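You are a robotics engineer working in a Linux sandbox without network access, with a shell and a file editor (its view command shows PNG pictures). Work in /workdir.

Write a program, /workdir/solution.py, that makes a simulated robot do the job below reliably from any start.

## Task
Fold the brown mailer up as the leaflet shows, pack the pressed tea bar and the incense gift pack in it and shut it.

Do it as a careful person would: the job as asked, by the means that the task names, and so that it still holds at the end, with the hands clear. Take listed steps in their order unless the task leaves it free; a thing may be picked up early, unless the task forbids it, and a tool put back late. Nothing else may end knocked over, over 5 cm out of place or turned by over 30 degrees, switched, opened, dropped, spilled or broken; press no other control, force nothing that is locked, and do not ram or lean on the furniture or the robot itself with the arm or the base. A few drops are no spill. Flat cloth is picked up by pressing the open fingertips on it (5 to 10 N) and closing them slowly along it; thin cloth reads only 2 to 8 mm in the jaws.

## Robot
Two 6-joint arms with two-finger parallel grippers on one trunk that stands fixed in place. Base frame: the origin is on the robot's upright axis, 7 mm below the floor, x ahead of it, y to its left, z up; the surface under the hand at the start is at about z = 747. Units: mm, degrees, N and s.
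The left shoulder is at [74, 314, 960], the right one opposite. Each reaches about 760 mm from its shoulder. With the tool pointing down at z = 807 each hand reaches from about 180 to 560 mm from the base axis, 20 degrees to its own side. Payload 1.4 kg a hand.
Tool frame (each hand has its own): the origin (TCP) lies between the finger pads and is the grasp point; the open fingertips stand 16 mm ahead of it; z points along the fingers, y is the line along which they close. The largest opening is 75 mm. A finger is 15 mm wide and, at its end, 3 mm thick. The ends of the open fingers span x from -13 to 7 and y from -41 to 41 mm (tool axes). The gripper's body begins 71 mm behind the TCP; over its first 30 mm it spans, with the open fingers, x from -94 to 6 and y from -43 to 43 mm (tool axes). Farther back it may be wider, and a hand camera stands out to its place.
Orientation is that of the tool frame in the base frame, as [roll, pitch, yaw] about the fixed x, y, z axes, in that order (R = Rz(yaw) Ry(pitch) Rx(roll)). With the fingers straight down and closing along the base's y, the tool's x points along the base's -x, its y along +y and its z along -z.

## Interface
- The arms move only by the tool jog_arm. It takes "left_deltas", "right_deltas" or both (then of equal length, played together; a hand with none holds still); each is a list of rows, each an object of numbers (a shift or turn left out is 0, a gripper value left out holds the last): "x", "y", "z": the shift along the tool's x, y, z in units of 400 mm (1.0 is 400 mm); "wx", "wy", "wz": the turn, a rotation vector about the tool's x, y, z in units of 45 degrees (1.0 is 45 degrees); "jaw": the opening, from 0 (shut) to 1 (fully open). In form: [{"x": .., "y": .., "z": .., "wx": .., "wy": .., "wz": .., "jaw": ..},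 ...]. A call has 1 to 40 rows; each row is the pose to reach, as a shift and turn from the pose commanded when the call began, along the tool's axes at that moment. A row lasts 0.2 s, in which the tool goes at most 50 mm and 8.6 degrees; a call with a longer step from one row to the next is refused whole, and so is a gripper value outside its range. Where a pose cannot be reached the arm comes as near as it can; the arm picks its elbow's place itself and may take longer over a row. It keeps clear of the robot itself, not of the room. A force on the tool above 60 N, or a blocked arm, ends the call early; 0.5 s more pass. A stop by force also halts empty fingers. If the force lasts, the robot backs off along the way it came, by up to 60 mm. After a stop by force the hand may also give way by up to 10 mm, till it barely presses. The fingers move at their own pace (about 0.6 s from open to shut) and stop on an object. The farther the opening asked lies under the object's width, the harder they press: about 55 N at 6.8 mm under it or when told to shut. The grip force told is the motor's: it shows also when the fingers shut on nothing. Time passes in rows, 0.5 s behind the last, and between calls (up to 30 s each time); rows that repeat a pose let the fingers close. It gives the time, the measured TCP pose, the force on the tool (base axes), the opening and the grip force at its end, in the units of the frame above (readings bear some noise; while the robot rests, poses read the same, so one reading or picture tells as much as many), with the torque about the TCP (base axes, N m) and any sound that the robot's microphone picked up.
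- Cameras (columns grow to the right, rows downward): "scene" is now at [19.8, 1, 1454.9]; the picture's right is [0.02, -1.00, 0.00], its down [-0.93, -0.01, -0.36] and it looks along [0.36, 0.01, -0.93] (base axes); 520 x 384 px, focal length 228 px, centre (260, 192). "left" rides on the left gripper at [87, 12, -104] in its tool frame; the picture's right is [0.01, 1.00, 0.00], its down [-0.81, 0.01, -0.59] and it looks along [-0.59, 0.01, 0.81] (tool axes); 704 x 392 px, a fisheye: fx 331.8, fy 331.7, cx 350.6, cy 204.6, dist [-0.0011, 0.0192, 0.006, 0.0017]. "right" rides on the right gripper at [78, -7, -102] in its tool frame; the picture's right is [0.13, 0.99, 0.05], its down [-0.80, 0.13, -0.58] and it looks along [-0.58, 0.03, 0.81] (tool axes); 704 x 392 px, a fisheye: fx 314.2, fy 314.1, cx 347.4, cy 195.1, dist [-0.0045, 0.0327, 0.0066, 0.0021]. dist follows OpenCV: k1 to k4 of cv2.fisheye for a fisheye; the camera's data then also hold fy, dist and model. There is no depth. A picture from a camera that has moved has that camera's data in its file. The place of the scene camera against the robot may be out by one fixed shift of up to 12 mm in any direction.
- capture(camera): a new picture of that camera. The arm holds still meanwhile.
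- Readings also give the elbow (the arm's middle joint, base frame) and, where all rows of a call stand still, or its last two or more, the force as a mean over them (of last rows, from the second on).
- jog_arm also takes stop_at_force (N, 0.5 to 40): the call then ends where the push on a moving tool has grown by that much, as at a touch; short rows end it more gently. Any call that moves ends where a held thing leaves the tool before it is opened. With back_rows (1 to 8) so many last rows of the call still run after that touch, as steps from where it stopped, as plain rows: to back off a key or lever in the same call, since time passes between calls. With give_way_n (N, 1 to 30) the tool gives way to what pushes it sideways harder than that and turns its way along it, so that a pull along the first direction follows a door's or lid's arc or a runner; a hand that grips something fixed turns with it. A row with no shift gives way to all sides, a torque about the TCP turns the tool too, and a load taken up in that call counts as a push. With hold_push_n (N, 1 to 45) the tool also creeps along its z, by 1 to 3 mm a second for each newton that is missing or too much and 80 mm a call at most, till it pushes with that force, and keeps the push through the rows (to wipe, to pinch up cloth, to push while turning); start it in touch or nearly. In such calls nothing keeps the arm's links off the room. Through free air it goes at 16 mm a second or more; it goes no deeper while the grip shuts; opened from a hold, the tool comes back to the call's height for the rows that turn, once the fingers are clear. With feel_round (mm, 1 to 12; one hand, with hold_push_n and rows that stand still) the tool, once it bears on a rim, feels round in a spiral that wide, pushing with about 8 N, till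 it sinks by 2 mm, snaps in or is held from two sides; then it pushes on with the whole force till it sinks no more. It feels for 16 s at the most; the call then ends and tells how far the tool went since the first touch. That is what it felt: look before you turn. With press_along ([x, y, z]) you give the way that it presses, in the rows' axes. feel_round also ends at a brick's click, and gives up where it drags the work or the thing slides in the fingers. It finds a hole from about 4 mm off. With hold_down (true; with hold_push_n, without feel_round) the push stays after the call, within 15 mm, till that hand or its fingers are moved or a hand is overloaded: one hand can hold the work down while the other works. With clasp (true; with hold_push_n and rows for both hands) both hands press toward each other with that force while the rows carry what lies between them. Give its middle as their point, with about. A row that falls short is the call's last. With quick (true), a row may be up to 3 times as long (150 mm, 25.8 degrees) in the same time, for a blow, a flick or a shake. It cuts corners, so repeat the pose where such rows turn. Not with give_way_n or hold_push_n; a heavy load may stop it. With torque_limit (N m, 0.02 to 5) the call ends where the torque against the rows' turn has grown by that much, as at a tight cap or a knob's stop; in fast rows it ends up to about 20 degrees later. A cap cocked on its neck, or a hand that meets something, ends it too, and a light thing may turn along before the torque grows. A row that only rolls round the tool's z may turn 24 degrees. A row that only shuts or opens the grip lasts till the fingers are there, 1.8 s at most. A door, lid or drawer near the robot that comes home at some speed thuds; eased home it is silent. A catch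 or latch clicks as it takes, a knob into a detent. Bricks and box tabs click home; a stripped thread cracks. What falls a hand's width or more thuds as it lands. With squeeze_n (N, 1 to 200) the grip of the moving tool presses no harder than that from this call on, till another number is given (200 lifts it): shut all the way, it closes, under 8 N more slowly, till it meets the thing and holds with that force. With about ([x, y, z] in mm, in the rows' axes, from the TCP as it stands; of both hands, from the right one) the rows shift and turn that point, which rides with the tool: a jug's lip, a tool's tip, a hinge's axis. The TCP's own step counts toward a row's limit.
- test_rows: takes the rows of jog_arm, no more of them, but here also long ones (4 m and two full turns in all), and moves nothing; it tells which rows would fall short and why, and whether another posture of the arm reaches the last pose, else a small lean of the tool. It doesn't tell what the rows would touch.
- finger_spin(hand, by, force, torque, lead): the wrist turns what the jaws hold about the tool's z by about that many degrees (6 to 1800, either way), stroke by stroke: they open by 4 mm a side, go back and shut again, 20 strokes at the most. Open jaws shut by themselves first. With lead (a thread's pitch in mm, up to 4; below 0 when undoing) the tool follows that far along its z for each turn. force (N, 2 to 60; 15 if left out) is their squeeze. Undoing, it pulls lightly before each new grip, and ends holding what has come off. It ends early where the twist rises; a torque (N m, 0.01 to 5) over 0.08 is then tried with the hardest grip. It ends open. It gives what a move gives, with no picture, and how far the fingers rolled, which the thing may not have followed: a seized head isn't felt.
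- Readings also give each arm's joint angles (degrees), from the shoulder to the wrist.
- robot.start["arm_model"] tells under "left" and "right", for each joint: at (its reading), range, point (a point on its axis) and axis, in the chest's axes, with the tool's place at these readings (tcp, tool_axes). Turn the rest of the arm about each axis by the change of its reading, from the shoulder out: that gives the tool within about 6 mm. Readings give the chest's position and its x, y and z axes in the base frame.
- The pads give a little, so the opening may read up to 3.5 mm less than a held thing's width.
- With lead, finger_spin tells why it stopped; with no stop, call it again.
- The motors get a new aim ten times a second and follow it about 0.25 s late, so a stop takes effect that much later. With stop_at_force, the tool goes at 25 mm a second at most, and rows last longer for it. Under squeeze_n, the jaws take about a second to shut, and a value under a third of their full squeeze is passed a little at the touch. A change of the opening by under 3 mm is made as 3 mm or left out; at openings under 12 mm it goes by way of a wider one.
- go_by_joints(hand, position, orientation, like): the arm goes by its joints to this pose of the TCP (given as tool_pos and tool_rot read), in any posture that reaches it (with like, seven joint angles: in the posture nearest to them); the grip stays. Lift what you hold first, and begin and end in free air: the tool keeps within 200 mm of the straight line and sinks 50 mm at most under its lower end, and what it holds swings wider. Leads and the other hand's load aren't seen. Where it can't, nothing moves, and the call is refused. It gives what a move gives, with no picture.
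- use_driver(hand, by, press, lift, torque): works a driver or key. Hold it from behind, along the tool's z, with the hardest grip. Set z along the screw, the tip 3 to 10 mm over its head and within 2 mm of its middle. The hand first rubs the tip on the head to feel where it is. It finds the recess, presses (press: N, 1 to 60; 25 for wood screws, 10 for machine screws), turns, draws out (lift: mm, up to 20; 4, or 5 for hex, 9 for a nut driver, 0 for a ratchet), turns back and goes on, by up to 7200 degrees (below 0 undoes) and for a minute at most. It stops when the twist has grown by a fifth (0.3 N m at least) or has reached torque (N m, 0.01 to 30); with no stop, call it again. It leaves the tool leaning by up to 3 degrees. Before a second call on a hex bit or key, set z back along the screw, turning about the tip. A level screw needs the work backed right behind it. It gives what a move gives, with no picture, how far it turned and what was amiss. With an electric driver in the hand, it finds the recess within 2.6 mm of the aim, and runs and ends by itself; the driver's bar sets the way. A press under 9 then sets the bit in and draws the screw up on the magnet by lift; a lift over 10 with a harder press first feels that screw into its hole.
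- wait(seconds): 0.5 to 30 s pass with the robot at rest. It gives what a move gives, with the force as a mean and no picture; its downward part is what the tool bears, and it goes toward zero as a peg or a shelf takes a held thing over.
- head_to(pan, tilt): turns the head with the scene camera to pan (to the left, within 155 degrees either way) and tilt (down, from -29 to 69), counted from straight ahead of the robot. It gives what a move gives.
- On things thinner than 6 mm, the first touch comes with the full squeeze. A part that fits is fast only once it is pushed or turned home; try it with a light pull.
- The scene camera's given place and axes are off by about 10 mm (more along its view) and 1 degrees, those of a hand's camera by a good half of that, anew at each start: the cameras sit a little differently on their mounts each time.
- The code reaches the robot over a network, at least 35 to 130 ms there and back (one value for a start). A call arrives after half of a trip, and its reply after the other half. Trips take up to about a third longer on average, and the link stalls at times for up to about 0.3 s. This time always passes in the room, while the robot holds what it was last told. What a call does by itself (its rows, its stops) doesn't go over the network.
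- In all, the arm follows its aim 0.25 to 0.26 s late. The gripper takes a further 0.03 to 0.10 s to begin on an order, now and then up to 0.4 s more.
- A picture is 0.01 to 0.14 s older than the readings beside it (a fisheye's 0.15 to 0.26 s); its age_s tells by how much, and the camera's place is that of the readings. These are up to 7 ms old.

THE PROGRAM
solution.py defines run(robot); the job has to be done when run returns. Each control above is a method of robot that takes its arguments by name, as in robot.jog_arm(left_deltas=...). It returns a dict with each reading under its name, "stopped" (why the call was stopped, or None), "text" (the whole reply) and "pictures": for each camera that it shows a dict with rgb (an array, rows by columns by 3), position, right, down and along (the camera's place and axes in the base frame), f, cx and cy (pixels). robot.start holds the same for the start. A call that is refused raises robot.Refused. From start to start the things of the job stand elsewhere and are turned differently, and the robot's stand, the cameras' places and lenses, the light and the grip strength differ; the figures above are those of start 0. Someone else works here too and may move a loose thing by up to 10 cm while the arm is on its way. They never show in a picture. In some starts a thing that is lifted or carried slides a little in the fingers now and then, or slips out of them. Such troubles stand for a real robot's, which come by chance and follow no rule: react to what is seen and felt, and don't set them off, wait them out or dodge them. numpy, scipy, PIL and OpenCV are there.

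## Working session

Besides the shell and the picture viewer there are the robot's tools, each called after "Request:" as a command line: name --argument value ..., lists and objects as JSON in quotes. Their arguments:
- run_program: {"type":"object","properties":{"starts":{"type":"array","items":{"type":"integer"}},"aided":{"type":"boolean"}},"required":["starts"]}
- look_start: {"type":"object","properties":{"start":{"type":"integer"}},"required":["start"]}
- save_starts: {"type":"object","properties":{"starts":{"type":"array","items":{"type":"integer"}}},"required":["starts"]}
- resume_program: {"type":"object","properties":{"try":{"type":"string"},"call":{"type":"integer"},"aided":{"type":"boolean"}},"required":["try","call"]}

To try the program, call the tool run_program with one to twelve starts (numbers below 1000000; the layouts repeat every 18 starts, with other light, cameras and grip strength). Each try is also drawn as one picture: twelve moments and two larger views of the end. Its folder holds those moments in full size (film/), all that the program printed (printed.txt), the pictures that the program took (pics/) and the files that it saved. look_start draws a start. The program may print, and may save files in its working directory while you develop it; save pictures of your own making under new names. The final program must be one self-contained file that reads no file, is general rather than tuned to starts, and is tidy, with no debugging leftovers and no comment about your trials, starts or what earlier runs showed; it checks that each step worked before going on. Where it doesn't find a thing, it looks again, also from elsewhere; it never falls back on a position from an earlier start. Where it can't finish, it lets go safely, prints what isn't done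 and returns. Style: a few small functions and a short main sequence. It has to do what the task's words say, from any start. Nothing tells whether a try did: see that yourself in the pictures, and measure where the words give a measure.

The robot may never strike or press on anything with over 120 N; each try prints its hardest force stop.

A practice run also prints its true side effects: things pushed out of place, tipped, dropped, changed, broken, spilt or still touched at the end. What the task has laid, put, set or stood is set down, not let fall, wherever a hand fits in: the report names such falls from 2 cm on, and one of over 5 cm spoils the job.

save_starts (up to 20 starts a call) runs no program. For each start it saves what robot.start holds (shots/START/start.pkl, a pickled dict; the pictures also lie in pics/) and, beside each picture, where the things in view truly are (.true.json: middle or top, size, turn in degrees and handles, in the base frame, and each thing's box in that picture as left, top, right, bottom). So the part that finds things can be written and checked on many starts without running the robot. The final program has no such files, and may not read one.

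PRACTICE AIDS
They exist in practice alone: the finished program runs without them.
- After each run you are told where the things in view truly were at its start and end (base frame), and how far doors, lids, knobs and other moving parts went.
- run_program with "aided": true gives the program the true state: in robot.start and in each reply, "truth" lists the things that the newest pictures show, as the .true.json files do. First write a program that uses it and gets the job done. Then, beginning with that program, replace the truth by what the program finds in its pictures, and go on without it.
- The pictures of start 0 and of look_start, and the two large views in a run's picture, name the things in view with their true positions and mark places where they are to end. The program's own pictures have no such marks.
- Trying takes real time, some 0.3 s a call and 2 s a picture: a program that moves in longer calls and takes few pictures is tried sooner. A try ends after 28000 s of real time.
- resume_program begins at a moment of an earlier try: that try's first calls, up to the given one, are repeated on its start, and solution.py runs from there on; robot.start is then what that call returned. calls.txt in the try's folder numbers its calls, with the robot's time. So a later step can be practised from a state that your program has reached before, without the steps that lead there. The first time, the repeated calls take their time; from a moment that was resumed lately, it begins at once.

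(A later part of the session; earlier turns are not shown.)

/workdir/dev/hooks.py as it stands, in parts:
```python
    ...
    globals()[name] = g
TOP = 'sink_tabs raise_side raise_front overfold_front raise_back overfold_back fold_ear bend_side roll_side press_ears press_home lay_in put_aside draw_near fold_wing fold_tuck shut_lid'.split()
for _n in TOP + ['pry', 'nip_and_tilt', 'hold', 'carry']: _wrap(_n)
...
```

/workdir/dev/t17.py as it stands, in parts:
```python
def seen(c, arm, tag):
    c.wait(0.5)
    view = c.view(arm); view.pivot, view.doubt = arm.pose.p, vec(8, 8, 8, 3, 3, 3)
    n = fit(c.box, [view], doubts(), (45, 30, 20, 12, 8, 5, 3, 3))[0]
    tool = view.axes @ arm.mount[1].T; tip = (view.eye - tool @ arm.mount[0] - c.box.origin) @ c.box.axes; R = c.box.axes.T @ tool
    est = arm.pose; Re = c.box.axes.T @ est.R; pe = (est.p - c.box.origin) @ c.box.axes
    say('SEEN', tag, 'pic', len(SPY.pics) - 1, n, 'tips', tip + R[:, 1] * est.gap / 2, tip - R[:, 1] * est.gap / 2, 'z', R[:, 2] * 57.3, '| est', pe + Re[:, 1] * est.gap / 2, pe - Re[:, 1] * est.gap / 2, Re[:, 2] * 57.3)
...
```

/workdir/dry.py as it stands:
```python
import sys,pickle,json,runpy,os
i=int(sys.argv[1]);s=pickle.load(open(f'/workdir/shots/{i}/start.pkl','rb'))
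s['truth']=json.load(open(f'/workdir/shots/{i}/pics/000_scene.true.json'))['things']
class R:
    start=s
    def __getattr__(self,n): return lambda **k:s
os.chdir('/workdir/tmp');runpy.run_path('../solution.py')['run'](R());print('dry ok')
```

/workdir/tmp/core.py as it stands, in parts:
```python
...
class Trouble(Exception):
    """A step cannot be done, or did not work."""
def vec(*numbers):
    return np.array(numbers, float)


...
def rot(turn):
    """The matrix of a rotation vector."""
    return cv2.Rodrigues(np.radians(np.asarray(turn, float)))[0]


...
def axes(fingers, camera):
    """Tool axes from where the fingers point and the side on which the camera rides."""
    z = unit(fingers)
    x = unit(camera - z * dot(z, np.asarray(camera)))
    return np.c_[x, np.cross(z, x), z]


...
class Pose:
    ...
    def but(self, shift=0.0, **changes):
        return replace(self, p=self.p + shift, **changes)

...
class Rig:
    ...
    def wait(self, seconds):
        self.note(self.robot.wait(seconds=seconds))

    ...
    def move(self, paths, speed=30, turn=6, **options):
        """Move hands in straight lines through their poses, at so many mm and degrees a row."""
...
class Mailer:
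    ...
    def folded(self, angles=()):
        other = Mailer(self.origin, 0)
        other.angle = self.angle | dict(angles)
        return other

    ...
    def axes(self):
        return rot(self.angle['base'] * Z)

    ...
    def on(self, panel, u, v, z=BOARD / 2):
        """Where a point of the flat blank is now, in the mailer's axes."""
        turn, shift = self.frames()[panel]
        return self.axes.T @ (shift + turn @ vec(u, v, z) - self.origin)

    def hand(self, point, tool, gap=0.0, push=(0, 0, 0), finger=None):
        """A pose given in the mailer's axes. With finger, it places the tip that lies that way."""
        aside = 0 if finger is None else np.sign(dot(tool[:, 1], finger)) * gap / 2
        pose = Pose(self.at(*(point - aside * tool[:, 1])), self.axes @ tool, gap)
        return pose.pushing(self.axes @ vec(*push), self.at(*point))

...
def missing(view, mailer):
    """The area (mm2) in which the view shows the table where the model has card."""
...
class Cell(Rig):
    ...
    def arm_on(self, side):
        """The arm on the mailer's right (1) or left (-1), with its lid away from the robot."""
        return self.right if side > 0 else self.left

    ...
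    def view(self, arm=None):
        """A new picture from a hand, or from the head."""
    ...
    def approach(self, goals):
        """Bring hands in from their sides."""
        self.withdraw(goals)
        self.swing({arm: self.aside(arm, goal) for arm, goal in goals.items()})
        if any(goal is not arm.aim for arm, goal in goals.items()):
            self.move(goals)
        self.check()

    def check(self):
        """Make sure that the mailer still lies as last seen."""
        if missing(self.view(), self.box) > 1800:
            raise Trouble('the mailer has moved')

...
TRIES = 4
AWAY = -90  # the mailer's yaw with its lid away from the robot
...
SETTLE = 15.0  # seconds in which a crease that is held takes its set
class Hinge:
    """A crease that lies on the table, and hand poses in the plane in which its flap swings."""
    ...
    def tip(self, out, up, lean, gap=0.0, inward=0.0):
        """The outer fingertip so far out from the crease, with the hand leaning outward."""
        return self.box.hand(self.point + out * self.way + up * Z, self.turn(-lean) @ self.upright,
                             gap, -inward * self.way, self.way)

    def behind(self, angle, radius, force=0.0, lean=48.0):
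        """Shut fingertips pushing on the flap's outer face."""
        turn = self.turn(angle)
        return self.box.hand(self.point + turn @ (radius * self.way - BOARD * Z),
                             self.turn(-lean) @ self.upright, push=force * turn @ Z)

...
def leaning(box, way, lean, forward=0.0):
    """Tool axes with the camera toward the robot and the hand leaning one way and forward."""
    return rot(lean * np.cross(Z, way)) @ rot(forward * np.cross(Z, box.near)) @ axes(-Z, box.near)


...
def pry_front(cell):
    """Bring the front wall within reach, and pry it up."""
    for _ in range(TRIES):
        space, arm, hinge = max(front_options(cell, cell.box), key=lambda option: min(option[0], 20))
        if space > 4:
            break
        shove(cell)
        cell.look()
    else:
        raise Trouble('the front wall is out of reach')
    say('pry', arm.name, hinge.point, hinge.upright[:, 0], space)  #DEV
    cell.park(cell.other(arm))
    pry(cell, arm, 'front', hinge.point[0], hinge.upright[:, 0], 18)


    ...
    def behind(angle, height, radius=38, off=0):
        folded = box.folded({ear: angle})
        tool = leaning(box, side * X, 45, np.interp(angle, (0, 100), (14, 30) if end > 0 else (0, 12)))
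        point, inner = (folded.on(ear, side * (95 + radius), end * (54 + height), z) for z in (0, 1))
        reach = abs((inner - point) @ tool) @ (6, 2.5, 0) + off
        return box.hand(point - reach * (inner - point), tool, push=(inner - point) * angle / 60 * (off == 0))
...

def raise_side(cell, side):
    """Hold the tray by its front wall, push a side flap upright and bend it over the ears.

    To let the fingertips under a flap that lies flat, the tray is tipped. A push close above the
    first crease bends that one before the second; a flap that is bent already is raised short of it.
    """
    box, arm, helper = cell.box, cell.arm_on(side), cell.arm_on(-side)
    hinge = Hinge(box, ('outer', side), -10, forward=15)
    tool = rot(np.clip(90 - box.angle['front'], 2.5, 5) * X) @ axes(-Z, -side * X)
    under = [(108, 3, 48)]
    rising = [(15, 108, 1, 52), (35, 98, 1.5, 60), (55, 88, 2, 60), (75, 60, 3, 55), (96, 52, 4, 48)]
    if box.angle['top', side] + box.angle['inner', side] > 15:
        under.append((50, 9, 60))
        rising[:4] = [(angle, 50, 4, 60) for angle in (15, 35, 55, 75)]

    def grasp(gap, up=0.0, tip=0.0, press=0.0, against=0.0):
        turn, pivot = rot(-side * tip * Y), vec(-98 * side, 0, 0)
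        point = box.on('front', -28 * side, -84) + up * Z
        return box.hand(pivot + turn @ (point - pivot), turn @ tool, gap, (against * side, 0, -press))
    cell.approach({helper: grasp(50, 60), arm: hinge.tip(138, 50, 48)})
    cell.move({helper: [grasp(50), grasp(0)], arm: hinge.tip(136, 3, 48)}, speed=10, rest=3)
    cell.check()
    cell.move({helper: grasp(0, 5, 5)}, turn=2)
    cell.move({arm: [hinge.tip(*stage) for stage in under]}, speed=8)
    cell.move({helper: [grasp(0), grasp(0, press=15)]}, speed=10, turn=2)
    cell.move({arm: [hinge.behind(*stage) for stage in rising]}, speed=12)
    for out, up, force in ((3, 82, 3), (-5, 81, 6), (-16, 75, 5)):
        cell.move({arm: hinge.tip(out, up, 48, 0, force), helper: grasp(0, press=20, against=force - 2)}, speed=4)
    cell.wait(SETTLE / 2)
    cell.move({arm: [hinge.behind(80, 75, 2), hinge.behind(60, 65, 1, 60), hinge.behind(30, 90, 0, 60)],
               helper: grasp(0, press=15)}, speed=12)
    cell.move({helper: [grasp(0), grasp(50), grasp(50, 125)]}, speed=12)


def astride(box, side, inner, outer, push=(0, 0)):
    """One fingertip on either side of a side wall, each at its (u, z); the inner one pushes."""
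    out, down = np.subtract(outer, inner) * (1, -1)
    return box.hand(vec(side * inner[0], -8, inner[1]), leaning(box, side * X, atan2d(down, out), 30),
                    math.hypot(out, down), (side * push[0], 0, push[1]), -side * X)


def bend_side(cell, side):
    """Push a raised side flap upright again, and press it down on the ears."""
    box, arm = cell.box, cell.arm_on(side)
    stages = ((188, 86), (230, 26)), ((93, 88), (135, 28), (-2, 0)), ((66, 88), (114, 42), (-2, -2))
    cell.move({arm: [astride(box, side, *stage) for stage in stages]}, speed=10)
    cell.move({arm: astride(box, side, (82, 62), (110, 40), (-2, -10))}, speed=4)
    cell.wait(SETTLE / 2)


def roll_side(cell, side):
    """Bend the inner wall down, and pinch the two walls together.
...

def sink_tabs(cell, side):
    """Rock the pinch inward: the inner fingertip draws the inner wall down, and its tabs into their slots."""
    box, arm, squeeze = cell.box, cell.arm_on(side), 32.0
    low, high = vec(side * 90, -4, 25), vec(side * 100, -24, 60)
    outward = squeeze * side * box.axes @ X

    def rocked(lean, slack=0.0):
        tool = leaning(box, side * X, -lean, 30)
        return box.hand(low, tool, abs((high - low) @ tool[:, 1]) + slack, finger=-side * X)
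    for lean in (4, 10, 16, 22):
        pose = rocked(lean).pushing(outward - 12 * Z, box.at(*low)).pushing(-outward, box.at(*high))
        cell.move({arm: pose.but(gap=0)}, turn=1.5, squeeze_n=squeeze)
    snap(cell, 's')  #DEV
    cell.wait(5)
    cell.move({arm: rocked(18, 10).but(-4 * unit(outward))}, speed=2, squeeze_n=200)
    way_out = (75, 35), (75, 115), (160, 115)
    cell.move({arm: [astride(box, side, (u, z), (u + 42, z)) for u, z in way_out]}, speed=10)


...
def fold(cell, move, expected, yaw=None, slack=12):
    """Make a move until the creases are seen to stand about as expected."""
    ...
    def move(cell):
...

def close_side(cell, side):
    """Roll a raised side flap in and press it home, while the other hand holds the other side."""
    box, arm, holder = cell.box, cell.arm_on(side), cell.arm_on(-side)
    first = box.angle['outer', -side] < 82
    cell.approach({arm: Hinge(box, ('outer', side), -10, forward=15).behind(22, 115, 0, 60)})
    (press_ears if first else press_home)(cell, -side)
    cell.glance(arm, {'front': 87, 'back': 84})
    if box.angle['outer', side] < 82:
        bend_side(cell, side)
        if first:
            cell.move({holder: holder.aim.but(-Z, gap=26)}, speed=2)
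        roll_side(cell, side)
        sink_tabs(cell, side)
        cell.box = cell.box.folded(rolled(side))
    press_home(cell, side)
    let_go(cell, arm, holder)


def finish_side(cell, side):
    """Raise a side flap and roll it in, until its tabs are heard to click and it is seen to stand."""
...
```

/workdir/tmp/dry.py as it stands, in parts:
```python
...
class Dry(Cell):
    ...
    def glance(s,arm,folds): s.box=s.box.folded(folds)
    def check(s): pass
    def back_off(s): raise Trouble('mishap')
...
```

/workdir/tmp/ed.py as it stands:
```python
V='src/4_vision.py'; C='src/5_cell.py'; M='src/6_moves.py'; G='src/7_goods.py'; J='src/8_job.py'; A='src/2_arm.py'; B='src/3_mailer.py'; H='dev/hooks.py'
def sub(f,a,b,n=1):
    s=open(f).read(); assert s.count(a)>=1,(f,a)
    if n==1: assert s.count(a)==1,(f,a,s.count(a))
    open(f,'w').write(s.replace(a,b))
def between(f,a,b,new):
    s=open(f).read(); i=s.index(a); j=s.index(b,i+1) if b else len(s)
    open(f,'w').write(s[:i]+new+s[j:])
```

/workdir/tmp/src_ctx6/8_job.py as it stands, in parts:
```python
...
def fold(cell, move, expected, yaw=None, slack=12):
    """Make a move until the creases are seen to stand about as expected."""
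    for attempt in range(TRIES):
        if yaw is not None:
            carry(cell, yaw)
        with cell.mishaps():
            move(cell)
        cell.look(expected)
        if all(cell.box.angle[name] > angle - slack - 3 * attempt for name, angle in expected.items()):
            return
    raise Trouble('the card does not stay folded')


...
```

```bash
cd /workdir && cat src/4_vision.py
```

```text
# ---------------------------------------------------------------- pictures

# The outline of a finger as its camera sees it, from the middle of its tip's inner edge.
FINGER = vec((-55.9, 2.1, -60), (-6.3, -0.5, -2), (5.8, 0, -0.3), (7, 2.5, -0.8),
             (7.8, 6.8, -29.2), (9.1, 23.2, -71.8))
TEA, INCENSE = 'pressed tea bar', 'incense gift pack'
THICK = 17.0  # of either carton
CELL = 4  # mm to a cell of the maps of the table
GROUND = np.dstack(np.meshgrid(np.arange(-200, 1040, CELL), np.arange(-900, 900, CELL)))


def sample(image, pixels):
    """The image's values at an array of (column, row)."""
    pixels = np.atleast_2d(pixels).astype(np.float32)
    grid = pixels.reshape(len(pixels), -1, 2)
    values = cv2.remap(image, grid, None, cv2.INTER_CUBIC, borderMode=cv2.BORDER_REPLICATE)
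    return values.reshape(pixels.shape[:-1] + image.shape[2:])


def block(*spans):
    return vec(*itertools.product(*spans))


def filled(shape, outline):
    """The mask that the mailer's panels cover, from the pixels of their rim points."""
    mask = np.zeros(shape, np.uint8)
    for panel in np.split(np.round(4 * outline).astype(np.int32), np.flatnonzero(np.diff(RIM_PANEL)) + 1):
        cv2.fillPoly(mask, [panel], 1, shift=2)
    return mask


def patches(mask):
    return cv2.findContours(mask, cv2.RETR_EXTERNAL, cv2.CHAIN_APPROX_NONE)[0]


def distance_to(mask):
    return CELL * cv2.distanceTransform((mask == 0).astype(np.uint8), cv2.DIST_L2, 0).clip(0, 999)


def at_place(ground_map, points):
    """What a map of the table holds under points."""
    return sample(ground_map, (points[..., :2] - GROUND[0, 0]) / CELL)


def hand_parts(pose):
    """The fingers, body and camera of a hand, each as the corners of a convex piece."""
    finger = np.r_[block((-7, 7), (0, 3), (0,)), block((-70, 9), (0, 26), (-72, -84))]
    parts = [(finger + Y * pose.gap / 2) * (1, side, 1) for side in (1, -1)]
    parts += [block((-94, 9), (-45, 45), (-78, -125)), block((-78, -10), (-34, 34), (-125, -225))]
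    parts += [block((0, 105), (-22, 22), (-105, -150))]
    return [pose.p + part @ pose.R.T for part in parts]


def arm_parts(arm, pose):
    """The upper arm, the forearm, the wrist and the motor that stands out from the wrist."""
    joints, spindles, _, _ = arm.chain(arm.solve(pose))
    motor = [joints[4] + arm.side * spindles[4] * out for out in (55, 85)]
    forearm = [*joints[2:4], joints[2] + 60 * np.cross(unit(joints[3] - joints[2]), spindles[2])]
    ball = unit(block(*[(-1, 0, 1)] * 3))
    return [np.vstack([point + size * ball for point in points])
            for points, size in ((joints[1:3], 42), (forearm, 42), (joints[3:5], 33), (motor, 33))]


class View:
    """A picture, with the best knowledge of where it was taken from."""

    def __init__(self, picture):
        self.lens = {key: value for key, value in picture.items() if key != 'rgb'}
        self.eye = vec(*picture['position'])
        self.axes = np.c_[picture['right'], picture['down'], picture['along']]
        self.rgb = cv2.GaussianBlur(picture['rgb'].astype(np.float32), (0, 0), 0.7) + 6
        red, green, blue = cv2.split(np.log(self.rgb))
        self.warmth = red - blue
        self.tint = {TEA: green - np.maximum(red, blue), INCENSE: np.minimum(red, blue) - green}
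        self.hidden = (self.rgb.max(2) < 14).astype(np.uint8)
        self.hidden[[0, -1]] = self.hidden[:, [0, -1]] = 1
        self.on_table = np.ones_like(self.hidden)
        self.pivot, self.doubt, self.tones = self.eye, np.zeros(6), None

    def project(self, points):
        lens, local = self.lens, (points - self.eye) @ self.axes
        off = norm(local[..., :2]) + 1e-9
        angle = np.arctan2(off, local[..., 2])
        if 'dist' in lens:
            angle = np.minimum(angle, 1.8)
            radius = angle * np.polyval([*lens['dist'][::-1], 1], angle ** 2)
        else:
            radius = np.tan(np.minimum(angle, 1.5))
        focal = vec(lens['f'], lens.get('fy', lens['f']))
        return local[..., :2] * (radius / off)[..., None] * focal + (lens['cx'], lens['cy'])

    def across(self, points, ways, outward):
        """Edges in the picture: their pixels, their normals, and pixels per mm outward."""
        pixels = self.project(points)
        normals = unit(self.project(points + 0.1 * ways) - pixels)[:, ::-1] * (1, -1)
        scale = dot(normals, self.project(points + 0.1 * outward) - pixels) / 0.1
        return pixels, normals * np.sign(scale)[:, None], abs(scale)

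    def hide(self, corners):
        """Mark what a convex piece of the robot covers."""
        points = (corners[:, None] + corners[None]).reshape(-1, 3) / 2
        points = points[unit(points - self.eye) @ self.axes[:, 2] > 0]
        if len(points) > 2:
            cv2.fillConvexPoly(self.hidden, cv2.convexHull(self.project(points).astype(np.int32)), 1)

    def shows(self, pixels, margin=4):
        grown = cv2.dilate(self.hidden, np.ones((2 * margin + 1,) * 2))
        return sample(grown.astype(np.float32), pixels) < 0.5

    def from_above(self, image, height, grid=GROUND):
        """The image laid out on a level plane, and which of that the view shows."""
        pixels = self.project(np.dstack([grid, np.full(grid.shape[:2], height)]))
        return sample(image, pixels), self.shows(pixels, 1)

    def shadow(self, points, height):
        """Where the rays through points meet a level plane."""
        rays = points - self.eye
        return self.eye[:2] + rays[:, :2] * (height - self.eye[2]) / rays[:, 2:]

    def nudge(self, change):
        turn = rot(change[3:])
        self.eye = self.pivot + change[:3] + turn @ (self.eye - self.pivot)
        self.axes, self.pivot = turn @ self.axes, self.pivot + change[:3]

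    def tones_around(self, place):
        """The warmth of the table and that of the card."""
        around = self.project(place + block(range(-260, 261, 10), range(-260, 261, 10), (0,)))
        seen = sample(self.warmth, around[self.shows(around, 8)].reshape(-1, 2).tolist() + [(0, 0)])
        cold, warm = np.percentile(seen, (5, 97))
        for _ in range(3):
            middle = (cold + warm) / 2
            cold, warm = np.median(seen[seen <= middle]), np.percentile(seen[seen >= middle], 70)
        return cold, warm

    def learn_colours(self, mailer):
        """Scale the picture's warmth so that the table reads 0 and the card 1."""
        cold, warm = self.tones = self.tones or self.tones_around(mailer.origin)
        self.card = ((self.warmth - cold) / max(warm - cold, 0.5)).astype(np.float32)
        self.card[np.maximum(*self.tint.values()) > 0.14] = 0.6
        self.vote = (4 * (self.card - 0.6)).clip(-1, np.float32(0.7) * self.on_table) * (self.hidden == 0)


def match_rims(view, mailer, rims, reach):
    """Find the card's outline against the table near where the model has it.

    Gives the numbers of the rim points found, their outward directions, the pixels per mm
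    that way, and by how many pixels each has to move outward.
    """
    points, ways, normals, _ = rims
    rays = unit(points - view.eye)
    outward = unit(np.cross(ways, rays))
    outward *= np.sign(dot(outward, np.cross(ways, normals)))[:, None]
    points = points + normals * BOARD / 2 * np.sign(dot(normals, outward))[:, None]
    pixels, across, scale = view.across(points, ways, outward)
    beyond = points + outward * np.maximum(vec(1, 4)[:, None], vec(1, 3.5)[:, None] / (scale + 0.01))[..., None]
    free = np.isinf(mailer.depth(view.eye, unit(beyond - view.eye))).all(0)
    chosen = np.flatnonzero(free & view.shows(pixels))
    if not len(chosen):
        return chosen, outward[chosen], scale[chosen], scale[chosen]
    offsets = np.arange(-reach - 3, reach + 3.01, 0.25)
    lines = pixels[chosen, None] + across[chosen, None] * offsets[:, None]
    card = sample(view.card, lines)
    brown = sample(view.rgb[..., 0] - np.float32(np.exp(view.tones[0])) * view.rgb[..., 2], lines)
    drop = (brown[:, 8:-16] - brown[:, 16:-8]) * (card[:, :-24] > 0.7) * (abs(card[:, 24:]) < 0.25)
    drop *= view.shows(lines[:, 12:-12], 2) * (1 - 0.5 * abs(offsets[12:-12]) / reach)
    found = drop.max(1) > 4
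    chosen = chosen[found]
    return chosen, outward[chosen], scale[chosen], offsets[12:-12][drop[found].argmax(1)]


def fit(mailer, views, doubt, reaches=(20, 14, 9, 6, 4, 3)):
    """Move the model, and each view within its own doubt, until their outlines agree.

    doubt holds how far the origin and the angles may be off. Gives the number of rim points
    that agree, and the doubt that is left.
    """
    doubts = np.concatenate([doubt] + [view.doubt for view in views])
    moved = np.zeros(len(doubts))
    for view in views:
        view.learn_colours(mailer)
    for reach in reaches:
        rims, rows, misses, widths = mailer.rims(), [], [], []
        for k, view in enumerate(views):
            near = reach if 'dist' in view.lens else max(reach / 3, 1.5)
            chosen, outward, scale, miss = match_rims(view, mailer, rims, near)
            row = np.zeros((len(chosen), len(doubts)))
            row[:, :len(doubt)] = np.einsum('nij,nj->ni', rims[3][chosen], outward)
            lever = np.radians(np.cross(rims[0][chosen] - view.pivot, outward))
            row[:, len(doubt) + 6 * k:][:, :6] = -np.c_[outward, lever]
            rows.append(row * scale[:, None] * doubts)
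            misses.append(miss)
            widths.append(np.full(len(miss), near / 4))
        rows, misses, widths = np.vstack(rows), np.concatenate(misses), np.concatenate(widths)
        step = np.zeros(len(doubts))
        for _ in range(8):
            weights = 0.3 / (widths ** 2 + (rows @ step - misses) ** 2)
            system = rows.T @ (rows * weights[:, None]) + np.eye(len(doubts))
            step = np.linalg.solve(system, rows.T @ (weights * misses) - moved)
        moved += step
        change = step * doubts
        mailer.origin = mailer.origin + change[:3]
        mailer.angle = {name: mailer.angle[name] + by for name, by in zip(NAMES, change[3:])}
        for view, by in zip(views, change[len(doubt):].reshape(-1, 6)):
            view.nudge(by)
    left = np.sqrt(np.diag(np.linalg.inv(system))) * doubts
    return int((abs(rows @ step - misses) < 1.5 * widths).sum()), left[:len(doubt)]


def doubts(place=0.0, yaw=0.0, angles=(), others=0.0, height=0.0):
    """How far the mailer's place and angles may be off, in the order of the fit's unknowns."""
    return vec(place, place, height, yaw, *(dict(angles).get(name, others) for name in NAMES[1:]))


def search_place(view, mailer, turns):
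    """Search the head's picture for the mailer as it is folded. Gives a score and the mailer."""
    half, height, found = 90, mailer.origin[2], []
    view.learn_colours(mailer)
    votes = np.prod(view.from_above(view.vote, height), 0, np.float32)
    places = GROUND[half:-half, half:-half]
    unlikely = np.minimum(norm(places - mailer.origin[:2]) / 400, 0.03)
    for turn in turns:
        other = mailer.folded({'base': wrap(mailer.angle['base'] + turn)})
        shadow = view.shadow(other.outline(), height) - other.origin[:2]
        inside = filled((2 * half + 1,) * 2, shadow / CELL + half).astype(np.float32)
        ring = cv2.dilate(inside, np.ones((11, 11))) - inside
        shape = (inside / inside.sum() - ring / ring.sum()) / 1.7
        scores = cv2.matchTemplate(votes, shape, cv2.TM_CCORR) - unlikely - min(abs(turn) / 400, 0.02)
        other.origin[:2] = places.reshape(-1, 2)[scores.argmax()]
        found.append((scores.max(), other))
    return max(found, key=lambda each: each[0])


def search_folds(views, mailer, expected):
    """Fold the model so that it covers the card in the views best, favouring what is expected."""
    scales = [(norm(view.eye - mailer.origin) / view.lens['f']) ** 2 for view in views]

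    def worth(other):
        outline = other.outline()
        covered = sum(scale * (view.vote * filled(view.vote.shape, view.project(outline))).sum()
                      for view, scale in zip(views, scales))
        return covered - 5 * sum(min(abs(other.angle[name] - angle), 60) for name, angle in expected.items())
    for view in views:
        view.learn_colours(mailer)
    mailer = max((mailer.folded({name: share * angle + (1 - share) * mailer.angle[name]
                                 for name, angle in expected.items()}) for share in np.linspace(0, 1, 7)), key=worth)
    for name in expected:
        angles = [mailer.angle[name], *range(-7, 141, 7)]
        mailer = max((mailer.folded({name: angle}) for angle in angles), key=worth)
    return mailer


def missing(view, mailer):
    """The area (mm2) in which the view shows the table where the model has card."""
    view.learn_colours(mailer)
    scale = norm(view.eye - mailer.origin) / view.lens['f']
    margin = np.ones((1 + 2 * round(6 / scale),) * 2)
    inside = cv2.erode(filled(view.card.shape, view.project(mailer.outline())), margin)
    return scale ** 2 * np.sum(inside & (view.card < 0.25) & (view.hidden == 0))


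def estimate(views, mailer, expected, turns):
    """The mailer as the head's and the hands' views show it, or None where they don't agree."""
    _, found = max((search_place(views[0], mailer.folded(folds), turns) for folds in ({}, expected)),
                   key=lambda each: each[0])
    expected = {name: mailer.angle[name] for name in ('lid', 'tuck')} | expected
    guesses, results = [mailer], []
    if norm(found.origin - mailer.origin) > 9 or abs(wrap(found.angle['base'] - mailer.angle['base'])) > 3:
        guesses.append(found.folded(mailer.angle | {'base': found.angle['base']}))
    for guess in guesses:
        for reaches in ((30, 20, 14, 9, 6), (14, 9, 6, 4, 3)):
            guess = search_folds(views, guess, expected)
            count, _ = fit(guess, views, doubts(8, 3, others=4), reaches)
        results.append((count, guess))
    count, best = max(results, key=lambda each: each[0])
    best.quality = count, [round(missing(view, best)) for view in views]  #DEV
    return best if count > 200 and missing(views[0], best) < 2500 else None


@dataclass(frozen=True)
class Good:
    """A small carton: the middle of its underside, and the way and sizes in which it lies."""
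    middle: np.ndarray
    way: np.ndarray
    length: float
    width: float


def find_good(view, name, table):
    """Find a carton by its colour; its footprint lies within its shadows on two planes."""
    tint = view.tint[name] * (view.hidden == 0)
    coarse, shown = view.from_above(tint, table + THICK)
    coarse = cv2.GaussianBlur(coarse.clip(0) * shown, (0, 0), 1.5) * (abs(GROUND - (430, 0)) < (330, 750)).all(2)
    if coarse.max() < 0.14:
        return None
    grid = GROUND.reshape(-1, 2)[coarse.argmax()] + np.dstack(np.meshgrid(*[np.arange(-140, 141)] * 2))
    fine, shown = view.from_above(tint, table + THICK, grid)
    mask = cv2.morphologyEx(np.uint8((fine > 0.45 * coarse.max()) & shown), cv2.MORPH_OPEN, np.ones((2, 2)))
    labels = cv2.connectedComponents(cv2.dilate(mask, np.ones((11, 11))))[1]
    points = grid[(labels == labels[140, 140]) & (mask > 0)]
    if len(points) < 500:
        return None
    top = cv2.convexHull(points.astype(np.float32))[:, 0]
    bottom = view.shadow(np.c_[top, np.full(len(top), table + THICK)], table).astype(np.float32)
    area, common = cv2.intersectConvexConvex(top, bottom)
    if not 600 < area < 7500:
        return None
    middle, sizes, yaw = cv2.minAreaRect(common)
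    return Good(vec(*middle, table), rot((yaw + 90 * (sizes[1] > sizes[0])) * Z) @ X, max(sizes), min(sizes))


def footprint(*mailers):
    """A map of how far each place lies from the card."""
    return distance_to(sum(filled(GROUND.shape[:2], (mailer.outline()[:, :2] - GROUND[0, 0]) / CELL)
                           for mailer in mailers))


class Table:
    """The free table top: its outline, and maps of the distances to its edge and to the leaflet."""

    def __init__(self, view, mailer):
        view.learn_colours(mailer)
        height, apart = mailer.origin[2], footprint(mailer)
        (card, shown), (light, _) = (view.from_above(image, height) for image in (view.card, view.rgb.min(2)))
        bare = distance_to(distance_to(~shown | (abs(card) > 0.24)) > 6) <= 6
        _, labels, sizes, _ = cv2.connectedComponentsWithStats(np.uint8(bare | (apart < 16)))
        hull = cv2.convexHull(np.argwhere((bare & (labels == 1 + sizes[1:, 4].argmax())).T))
        top = cv2.fillConvexPoly(np.zeros(bare.shape, np.uint8), hull, 1)
        pale = shown & ~bare & (apart > 12) & (GROUND[..., 0] > 400) & (light > 1.3 * np.median(light[apart == 0]))
        pale = cv2.morphologyEx(np.uint8(pale), cv2.MORPH_CLOSE, np.ones((3, 3)))
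        leaflet = cv2.fillPoly(0 * pale, [patch for patch in patches(pale) if cv2.contourArea(patch) > 400], 1)
        self.to_edge, self.to_leaflet = distance_to(top == 0), distance_to(leaflet)
        outline = GROUND[0, 0] + CELL * max(patches(top & (self.to_leaflet > 8)), key=cv2.contourArea)[:, 0]
        self.outline = np.c_[outline, np.full(len(outline), height)]

    def place_near(self, ideal, *needs):
        """The place nearest to the ideal one that best meets needs of (distance map, distance)."""
        short = sum((least - distances).clip(0) for distances, least in needs)
        return GROUND.reshape(-1, 2)[(norm(GROUND - ideal) + 3 * short).argmin()].astype(float)


def find_mount(view, gap):
    """Correct a hand camera's place in its tool's axes, from the outline of the open fingers."""
    points, ways = [], []
    for side in (1, -1):
        corners = (FINGER + Y * gap / 2) * (1, side, 1)
        for a, b, count in zip(corners, corners[1:], (12, 3, 2, 8, 10)):
            points += list(np.linspace(a, b, count + 2)[1:-1])
            ways += [side * unit(b - a)] * count
    points, ways = np.array(points), np.array(ways)
    outward = unit(np.cross(ways, points - view.eye))
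    light = view.rgb.max(2)
    shifts = block(*[np.arange(-19.2, 19.3, 1.6)] * 3)
    pixels, across = view.project(points - shifts[:, None]), view.across(points, ways, outward)[1]
    smooth = cv2.GaussianBlur(np.log(light + 14), (0, 0), 1.5)
    scores = np.tanh(4 * (sample(smooth, pixels + 3 * across) - sample(smooth, pixels - 3 * across)))
    eye, turn, change = view.eye, view.axes, np.r_[shifts[scores.mean(1).argmax()], 0, 0, 0]

    def misses(change, goals=0.0):
        view.eye, view.axes = eye + change[:3], turn @ rot(change[3:])
        return np.r_[dot(view.project(points) - goals, across) / 0.4, change / vec(5, 5, 5, 0.4, 0.4, 0.4)]
    for reach in (5, 3, 2):
        misses(change)
        offsets = np.arange(-reach - 1, reach + 1.01, 0.125)
        lines = view.project(points)[:, None] + across[:, None] * offsets[:, None]
        values = sample(light, lines)
        goals = lines[np.arange(len(lines)), 8 + (values[:, 16:] - values[:, :-16]).argmax(1)]
        change = least_squares(misses, change, args=(goals,), loss='cauchy', f_scale=reach).x
    return eye + change[:3], turn @ rot(change[3:])
```

```bash
cd /workdir && cat > tmp/e1.py <<'EOF'
exec(open('tmp/ed.py').read())
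between(M,'def raise_side(','def astride(','''def raise_side(cell, side):
    """Hold the tray by its front wall and push a side flap upright.

    To let the fingertips under a flap that lies flat, the tray is tipped. Where the flap's farther
    creases have given way they are the weakest, and it is pushed short of them.
    """
    box, arm, helper = cell.box, cell.arm_on(side), cell.arm_on(-side)
    hinge = Hinge(box, ('outer', side), -10, forward=15)
    tool = rot(np.clip(90 - box.angle['front'], 2.5, 5) * X) @ axes(-Z, -side * X)
    under = [(108, 3, 48)]
    rising = [(15, 108, 1, 52), (35, 98, 1.5, 60), (55, 88, 2, 60), (75, 60, 3, 55), (96, 52, 4, 48)]
    if box.angle['top', side] + box.angle['inner', side] > 18:
        under.append((50, 9, 60))
        rising[:4] = [(angle, 50, 4, 60) for angle in (15, 35, 55, 75)]

    def grasp(gap, up=0.0, tip=0.0, press=0.0):
        turn, pivot = rot(-side * tip * Y), vec(-98 * side, 0, 0)
        point = box.on('front', -28 * side, -84) + up * Z
        return box.hand(pivot + turn @ (point - pivot), turn @ tool, gap, -press * Z)
    cell.approach({helper: grasp(50, 60), arm: hinge.tip(138, 50, 48)})
    cell.move({helper: [grasp(50), grasp(0)], arm: hinge.tip(136, 3, 48)}, speed=10, rest=3)
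    cell.check()
    cell.move({helper: grasp(0, 5, 5)}, turn=2)
    cell.move({arm: [hinge.tip(*stage) for stage in under]}, speed=8)
    cell.move({helper: [grasp(0), grasp(0, press=15)]}, speed=10, turn=2)
    cell.move({arm: [hinge.behind(*stage) for stage in rising]}, speed=12)
    cell.wait(SETTLE / 2)
    cell.move({arm: [hinge.behind(60, 55, 1, 60), hinge.behind(30, 90, 0, 60)]}, speed=12)
    cell.move({helper: [grasp(0), grasp(50), grasp(50, 125)]}, speed=12)


''')
between(M,'def bend_side(','def sink_tabs(','''def roll_side(cell, side, height):
    """Push a raised side flap on over the ears, and bend its inner wall down.

    A low push bends the flap's first crease before its second; a high one is less apt to slide the tray.
    """
    box, arm = cell.box, cell.arm_on(side)
    over = ((188, 86), (230, 26)), ((93, height), (135, height - 60), (-2, 0)), ((66, 88), (114, 42), (-2, -2))
    cell.move({arm: [astride(box, side, *stage) for stage in over]}, speed=10)
    cell.move({arm: astride(box, side, (82, 62), (110, 40), (-2, -10))}, speed=4)
    cell.wait(SETTLE / 2)
    cell.check({('outer', side): 88, ('top', side): 92, ('inner', side): 22})
    for stage in (((58, 62), (102, 38)), ((56, 46), (101, 32)),
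                  ((62, 28), (101, 24)), ((72, 19), (101, 19)), ((76, 17), (101, 17))):
        cell.move({arm: astride(box, side, *stage)}, speed=6)


def pinch_side(cell, side):
    """Pinch the two walls together. The hand rocks outward meanwhile, which lifts the tabs over the floor."""
    box, arm = cell.box, cell.arm_on(side)

    def pinching(lean, z):
        return box.hand(vec(side * 93, -8, z), leaning(box, side * X, lean, 30))
    for _ in range(3):
        cell.move({arm: pinching(12, 22)}, speed=2, turn=2, rest=3)
        cell.move({arm: pinching(0, 20)}, turn=3)
        if 6.5 < arm.read.gap < 10.5:
            return
    raise Trouble('the side wall is not rolled in')


''')
sub(C,'''    def check(self):
        """Make sure that the mailer still lies as last seen."""
        if missing(self.view(), self.box) > 1800:''','''    def check(self, folds=()):
        """Make sure that the mailer still lies as last seen, but for these folds."""
        if missing(self.view(), self.box.folded(folds)) > 1800:''')
sub(J,'''        bend_side(cell, side)
        if first:
            cell.move({holder: holder.aim.but(-Z, gap=26)}, speed=2)
        roll_side(cell, side)
''','''        roll_side(cell, side, height)
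        if first:
            cell.move({holder: holder.aim.but(-Z, gap=26)}, speed=2)
        pinch_side(cell, side)
''')
sub(J,"def close_side(cell, side):","def close_side(cell, side, height):")
sub(J,'''    for _ in range(TRIES):
        fold(cell, lambda cell: raise_side(cell, side), {('outer', side): 52, ('top', side): 18}, AWAY, slack=20)''','''    for attempt in range(TRIES):
        fold(cell, lambda cell: raise_side(cell, side), {('outer', side): 52, ('top', side): 0}, AWAY, slack=20)''')
sub(J,"            close_side(cell, side)","            close_side(cell, side, 87 + 3 * attempt)")
sub(H,"fold_ear bend_side roll_side","fold_ear pinch_side roll_side")
EOF
python3 tmp/e1.py && cat > dev/t22.py <<'EOF'
def trial(c):
    finish_side(c,1)
EOF
./mk t22 080_start90 ears
```

```text
resume 080_start90 358
```

Request:
resume_program --try "080_start90" --call 358 --aided true

```text
start 90: the program ran to its end; ended at 931 s after 61 calls; force stops 0; side effects: none; picture: runs/083_start90/film.png
truly, at the start (base frame, mm): brown mailer middle [326.0, 63.0, 749.0], turned -89.0 degrees; pressed tea bar middle [373.0, 350.0, 755.0], turned -83.0 degrees; brown mailer inside top [330.0, 63.0, 750.0], turned -89.0 degrees; incense gift pack middle [337.0, -251.0, 755.0], turned 53.0 degrees; brown mailer right wall top middle [330.0, -98.0, 749.0], turned to 0.0 degrees (shut 90.0, open 0.0); brown mailer left inner wall middle [322.0, 256.0, 749.0], turned to 0.0 degrees (shut 90.0, open 0.0); brown mailer right inner wall middle [331.0, -130.0, 749.0], turned to 0.0 degrees (shut 90.0, open 0.0); brown mailer right outer wall middle [329.0, -65.0, 749.0], turned to -0.0 degrees (shut 90.0, open 0.0); brown mailer left wall top middle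 [323.0, 224.0, 749.0], turned to 0.0 degrees (shut 90.0, open 0.0); brown mailer left outer wall middle [323.0, 191.0, 749.0], turned to -0.0 degrees (shut 90.0, open 0.0); brown mailer right front ear middle [247.0, -58.0, 749.0], turned to -0.0 degrees (shut 90.0, open 0.0); brown mailer left back ear middle [406.0, 183.0, 749.0], turned to 0.0 degrees (shut 90.0, open 0.0); brown mailer right back ear middle [411.0, -54.0, 749.0], turned to 0.0 degrees (shut 90.0, open 0.0); brown mailer left front ear middle [242.0, 180.0, 749.0], turned to -0.0 degrees (shut 90.0, open 0.0); brown mailer left lid wing middle [490.0, 175.0, 749.0], turned to 0.0 degrees (shut 90.0, open 0.0); brown mailer front wall middle [243.0, 61.0, 749.0], turned to 0.0 degrees (shut 90.0, open 0.0)
truly, at the end (base frame, mm): brown mailer middle [394.0, -7.0, 749.0], turned -90.0 degrees; pressed tea bar middle [396.0, 416.0, 755.0], turned 0.0 degrees; brown mailer inside top [398.0, -7.0, 750.0], turned -90.0 degrees; incense gift pack middle [384.0, -410.0, 755.0], turned 0.0 degrees; brown mailer right lid wing middle [453.0, -115.0, 861.0], turned to 0.1 degrees (shut 90.0, open 0.0); brown mailer left lid wing middle [453.0, 102.0, 861.0], turned to 0.4 degrees (shut 90.0, open 0.0); brown mailer left inner wall middle [393.0, 186.0, 750.0], turned to 0.2 degrees (shut 90.0, open 0.0); brown mailer right wall top middle [394.0, -102.0, 808.0], turned to 90.1 degrees (shut 90.0, open 0.0); brown mailer left wall top middle [393.0, 154.0, 750.0], turned to 0.3 degrees (shut 90.0, open 0.0); brown mailer right outer wall middle [394.0, -105.0, 778.0], turned to 89.5 degrees (shut 90.0, open 0.0); brown mailer right back ear middle [425.0, -102.0, 778.0], turned to 89.4 degrees (shut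 90.0, open 0.0); brown mailer right inner wall middle [394.0, -98.0, 779.0], turned to 89.2 degrees (shut 90.0, open 0.0); brown mailer left back ear middle [426.0, 96.0, 778.0], turned to 70.3 degrees (shut 90.0, open 0.0); brown mailer left outer wall middle [393.0, 121.0, 749.0], turned to 0.8 degrees (shut 90.0, open 0.0); brown mailer left front ear middle [363.0, 95.0, 776.0], turned to 74.0 degrees (shut 90.0, open 0.0); brown mailer tuck flap middle [449.0, -7.0, 937.0], turned to 18.8 degrees (shut 90.0, open 0.0)
truly, parts that move: brown mailer right wall top turns from 90 (shut) to 0 (open) degrees: 0 at the start, 0 to 91.3 on the way, 90.1 at the end; brown mailer left inner wall turns from 90 (shut) to 0 (open) degrees: 0 at the start, 0 to 0.2 on the way, 0.2 at the end; brown mailer right inner wall turns from 90 (shut) to 0 (open) degrees: 0 at the start, 0 to 111.3 on the way, 89.2 at the end; brown mailer right outer wall turns from 90 (shut) to 0 (open) degrees: -0 at the start, -0 to 92.2 on the way, 89.5 at the end; brown mailer left wall top turns from 90 (shut) to 0 (open) degrees: 0 at the start, 0 to 0.4 on the way, 0.3 at the end; brown mailer left outer wall turns from 90 (shut) to 0 (open) degrees: -0 at the start, -0 to 3.9 on the way, 0.8 at the end; brown mailer right front ear turns from 90 (shut) to 0 (open) degrees: -0 at the start, -0 to 122.4 on the way, 89.5 at the end; brown mailer left back ear turns from 90 (shut) to 0 (open) degrees: 0 at the start, 0 to 83.3 on the way, 70.3 at the end
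```

```bash
cd /workdir && ./a 083_start90 380 420 | grep -v "^ *pic" | cut -c1-200
```

```text
381 l[-77.9 6.7 71.9] F[-1 1 0] g59.0/0 | 
382 l[-77.9 6.9 60.6] F[-1 0 4] g58.9/0 | B=72 M(403, 4, 749, -90, 0)
383 l[-78.6 6. 57.1] F[-2 -1 11] g44.5/0 | F=85 B=76 M(404, 4, 749, -90, 0)
384 l[-79.8 5.7 53.3] F[0 2 17] g31.5/0 | F=90 B=81
385 l[-77.9 5.3 56.2] F[0 4 12] g31.9/0 | Lbe=82
386 l[-78.4 5.6 55.9] F[-2 2 12] g31.9/0 | Lfe=91 Lbe=82 B=80
 glance 379 [6.2 -1.6 0. ] -89.4 ('F', 87, 91) ('B', 81, 80)
> roll_side 1 87 @388
389 r[93.7 -9.1 62.6] F[2 0 -1] g66.1/0 | Rt=45.5 Ri=11.3 Ro=90 Rfe=92 Rbe=91
390 r[95.1 -14. 44.5] F[0 1 8] g36.2/3 | Rt=75.1 Rfe=92 Ro=89 Ri=42.3 Rbe=94 F=91 M(403, 4, 749, -90, 0)
391 | Rt=75.9 Ri=68.4 Lfe=88 Lbe=77 Rbe=89 B=81 M(399, 2, 749, -92, 0)
393 r[82.7 -9.5 47.8] F[1 -1 0] g50.4/0 | Rt=62.0 Ri=49.9 Ro=84 Rbe=88 M(400, 2, 749, -92, 0)
394 r[82.1 -7.2 38.6] F[2 -1 0] g47.0/0 | Ri=54.1 Rt=68.8 Ro=87 Rbe=89 M(400, 2, 749, -91, 0)
395 r[83.2 -5.5 29.4] F[2 -1 2] g39.4/1 | Ri=64.1 Ro=88 Rt=75.8
396 r[89. -5. 23.6] F[1 -2 1] g27.5/1 | Ri=83.2 Rt=74.8
397 r[90.3 -4.3 19.8] F[1 -1 3] g23.2/1 | Ri=91.1 Ro=89 Rt=73.1 Rbe=90 M(400, 3, 749, -91, 0)
398 l[-80.9 -3.1 54.2] F[-1 1 16] g26.1/0 | 
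> pinch_side 1 @398
399 r[108.9 -11.4 19.4] F[-4 2 3] g11.2/43 | Ri=111.3 Rfe=90 Rt=66.9 Lfe=70 Lbe=69 F=92 B=83 M(393, -12, 749, -91, 0)
400 r[109.3 -7.8 21.1] F[5 0 4] g8.5/52 | Ro=90 Ri=109.5 Rt=70.7 M(395, -11, 750, -90, 1)
> sink_tabs 1 @400
401 r[113. -11.2 19.9] F[2 -2 8] g10.3/35 | Ri=105.2 Rt=75.0 M(394, -11, 750, -90, 1)
402 r[110. -9.4 20.3] F[5 -5 11] g14.2/37 | Ri=100.7 Rt=79.7 Lfe=71 M(394, -10, 751, -90, 1) heard: click, click
403 r[111.5 -10.8 20.2] F[6 -3 12] g18.5/36 | Lfe=71 M(393, -10, 751, -91, 1)
404 r[112.6 -11.7 22.6] F[6 -2 12] g22.5/35 | Lfe=72 Lbe=70 Lo=2 M(393, -9, 752, -91, 2)
406 | 
407 r[102. -2.1 29. ] F[-1 2 0] g30.1/0 | Ri=99.3 Lfe=73 Lbe=70 Lo=4 M(394, -8, 755, -90, 4)
408 r[180.5 -8.6 115.6] F[-1 2 1] g41.9/0 | 
> press_home 1 @408
409 r[167.6 -17.3 101. ] F[-1 -1 0] g39.1/0 | 
411 r[78.2 -18.6 75.5] F[2 -1 3] g39.1/0 | Lfe=72 Lo=3 M(394, -8, 753, -90, 3)
412 r[81.4 -21.4 59.4] F[0 -1 23] g38.9/0 | Rt=91.3 Lfe=71 Ri=89.1 Lo=1 B=88 M(394, -8, 749, -90, 0)
413 l[-149.6 -8.5 138. ] F[0 -1 -1] g26.3/0 r[147.6 -18.4 149.2] F[-1 -1 0] g39.1/0 | Rt=90.1 Ro=90 Lfe=74 M(394, -7, 749, -90, 0)
414 l[-199.7 -8.5 130.4] F[1 -3 0] g26.3/0 r[200.3 -18. 141.7] F[-2 -2 0] g39.1/0 | 
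415 l[-280.5 33.8 150.6] F[-1 0 -2] g75.1/0 r[280.5 25.7 150.7] F[0 -1 -1] g75.1/0 | 
 look 418 pics 12 (887, [0, 0, 0]) [395. -5.5] -90 err [1. 1.5] 0.4 Rfe=8 Rbe=-5 Lfe=25 Lbe=9 | true F=91 B=88 Rfe=90 Rbe=89 Ro=90 Rt=90 Ri=89 Lfe=74 Lbe=70
419 | 
MARK side1 419
END 419 | true F=91 B=88 Tk=19 Rfe=90 Rbe=89 Ro=90 Rt=90 Ri=89 Lfe=74 Lbe=70
```

```bash
cd /workdir && ./dd "range(18)" 2>&1 | tail -22 | cut -c1-160 && ./mk full
```

```text
TypeError: Dry.check() takes 1 positional argument but 2 were given
LAYOUT 9
Traceback (most recent call last):
  File "/workdir/tmp/dry.py", line 90, in <module>
    for k in eval(sys.argv[1]): job(k)
                                ~~~^^^
  File "/workdir/tmp/dry.py", line 83, in job
    for n,f in STEPS[:STOP]: f(c)
                             ~^^^
  File "/workdir/tmp/core.py", line 1904, in finish_sides
    finish_side(cell, 1)
    ~~~~~~~~~~~^^^^^^^^^
  File "/workdir/tmp/core.py", line 1893, in finish_side
    close_side(cell, side, 87 + 3 * attempt)
    ~~~~~~~~~~^^^^^^^^^^^^^^^^^^^^^^^^^^^^^^
  File "/workdir/tmp/core.py", line 1876, in close_side
    roll_side(cell, side, height)
    ~~~~~~~~~^^^^^^^^^^^^^^^^^^^^
  File "/workdir/tmp/core.py", line 1529, in roll_side
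    cell.check({('outer', side): 88, ('top', side): 92, ('inner', side): 22})
    ~~~~~~~~~~^^^^^^^^^^^^^^^^^^^^^^^^^^^^^^^^^^^^^^^^^^^^^^^^^^^^^^^^^^^^^^^
TypeError: Dry.check() takes 1 positional argument but 2 were given
```

```bash
cd /workdir && grep -n "def check" tmp/dry.py && sed -i 's/def check(s)/def check(s,*a)/; s/def check(self)/def check(self,*a)/' tmp/dry.py && ./dd "range(18)" 2>&1 | tail -22 | cut -c1-160 && ./mk full
```

```text
51:    def check(s): pass
    shove left [-190.  -51.    0.] [-0.  1.  0.] 95 -9.788419502009136
   blank leaflet:-2(r[ 391 -310  897] f0 swing)
LAYOUT 16
LAYOUT 17
LAYOUT 9
LAYOUT 10
LAYOUT 11
   pick margin:-3(r[ 587 -379  754] f0 move)
LAYOUT 12
   look/look/withdraw margin:-2(r[ 516 -462  839] f0 move)
   raise_front margin:-3(r[ 516 -461  826] f0 swing)
   raise_front/withdraw margin:-2(r[ 516 -462  839] f0 move)
LAYOUT 13
   blank leaflet:2(r[ 450 -222  892] f0 swing)
LAYOUT 14
   carry margin:-2(l[ 337 -101  818] f0 move)
LAYOUT 15
    shove left [-190.  -51.    0.] [-0.  1.  0.] 95 -12.004225895123456
    shove left [-190.  -51.    0.] [-0.  1.  0.] 95 -9.788419502009136
   blank leaflet:-2(r[ 391 -310  897] f0 swing)
LAYOUT 16
LAYOUT 17
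```

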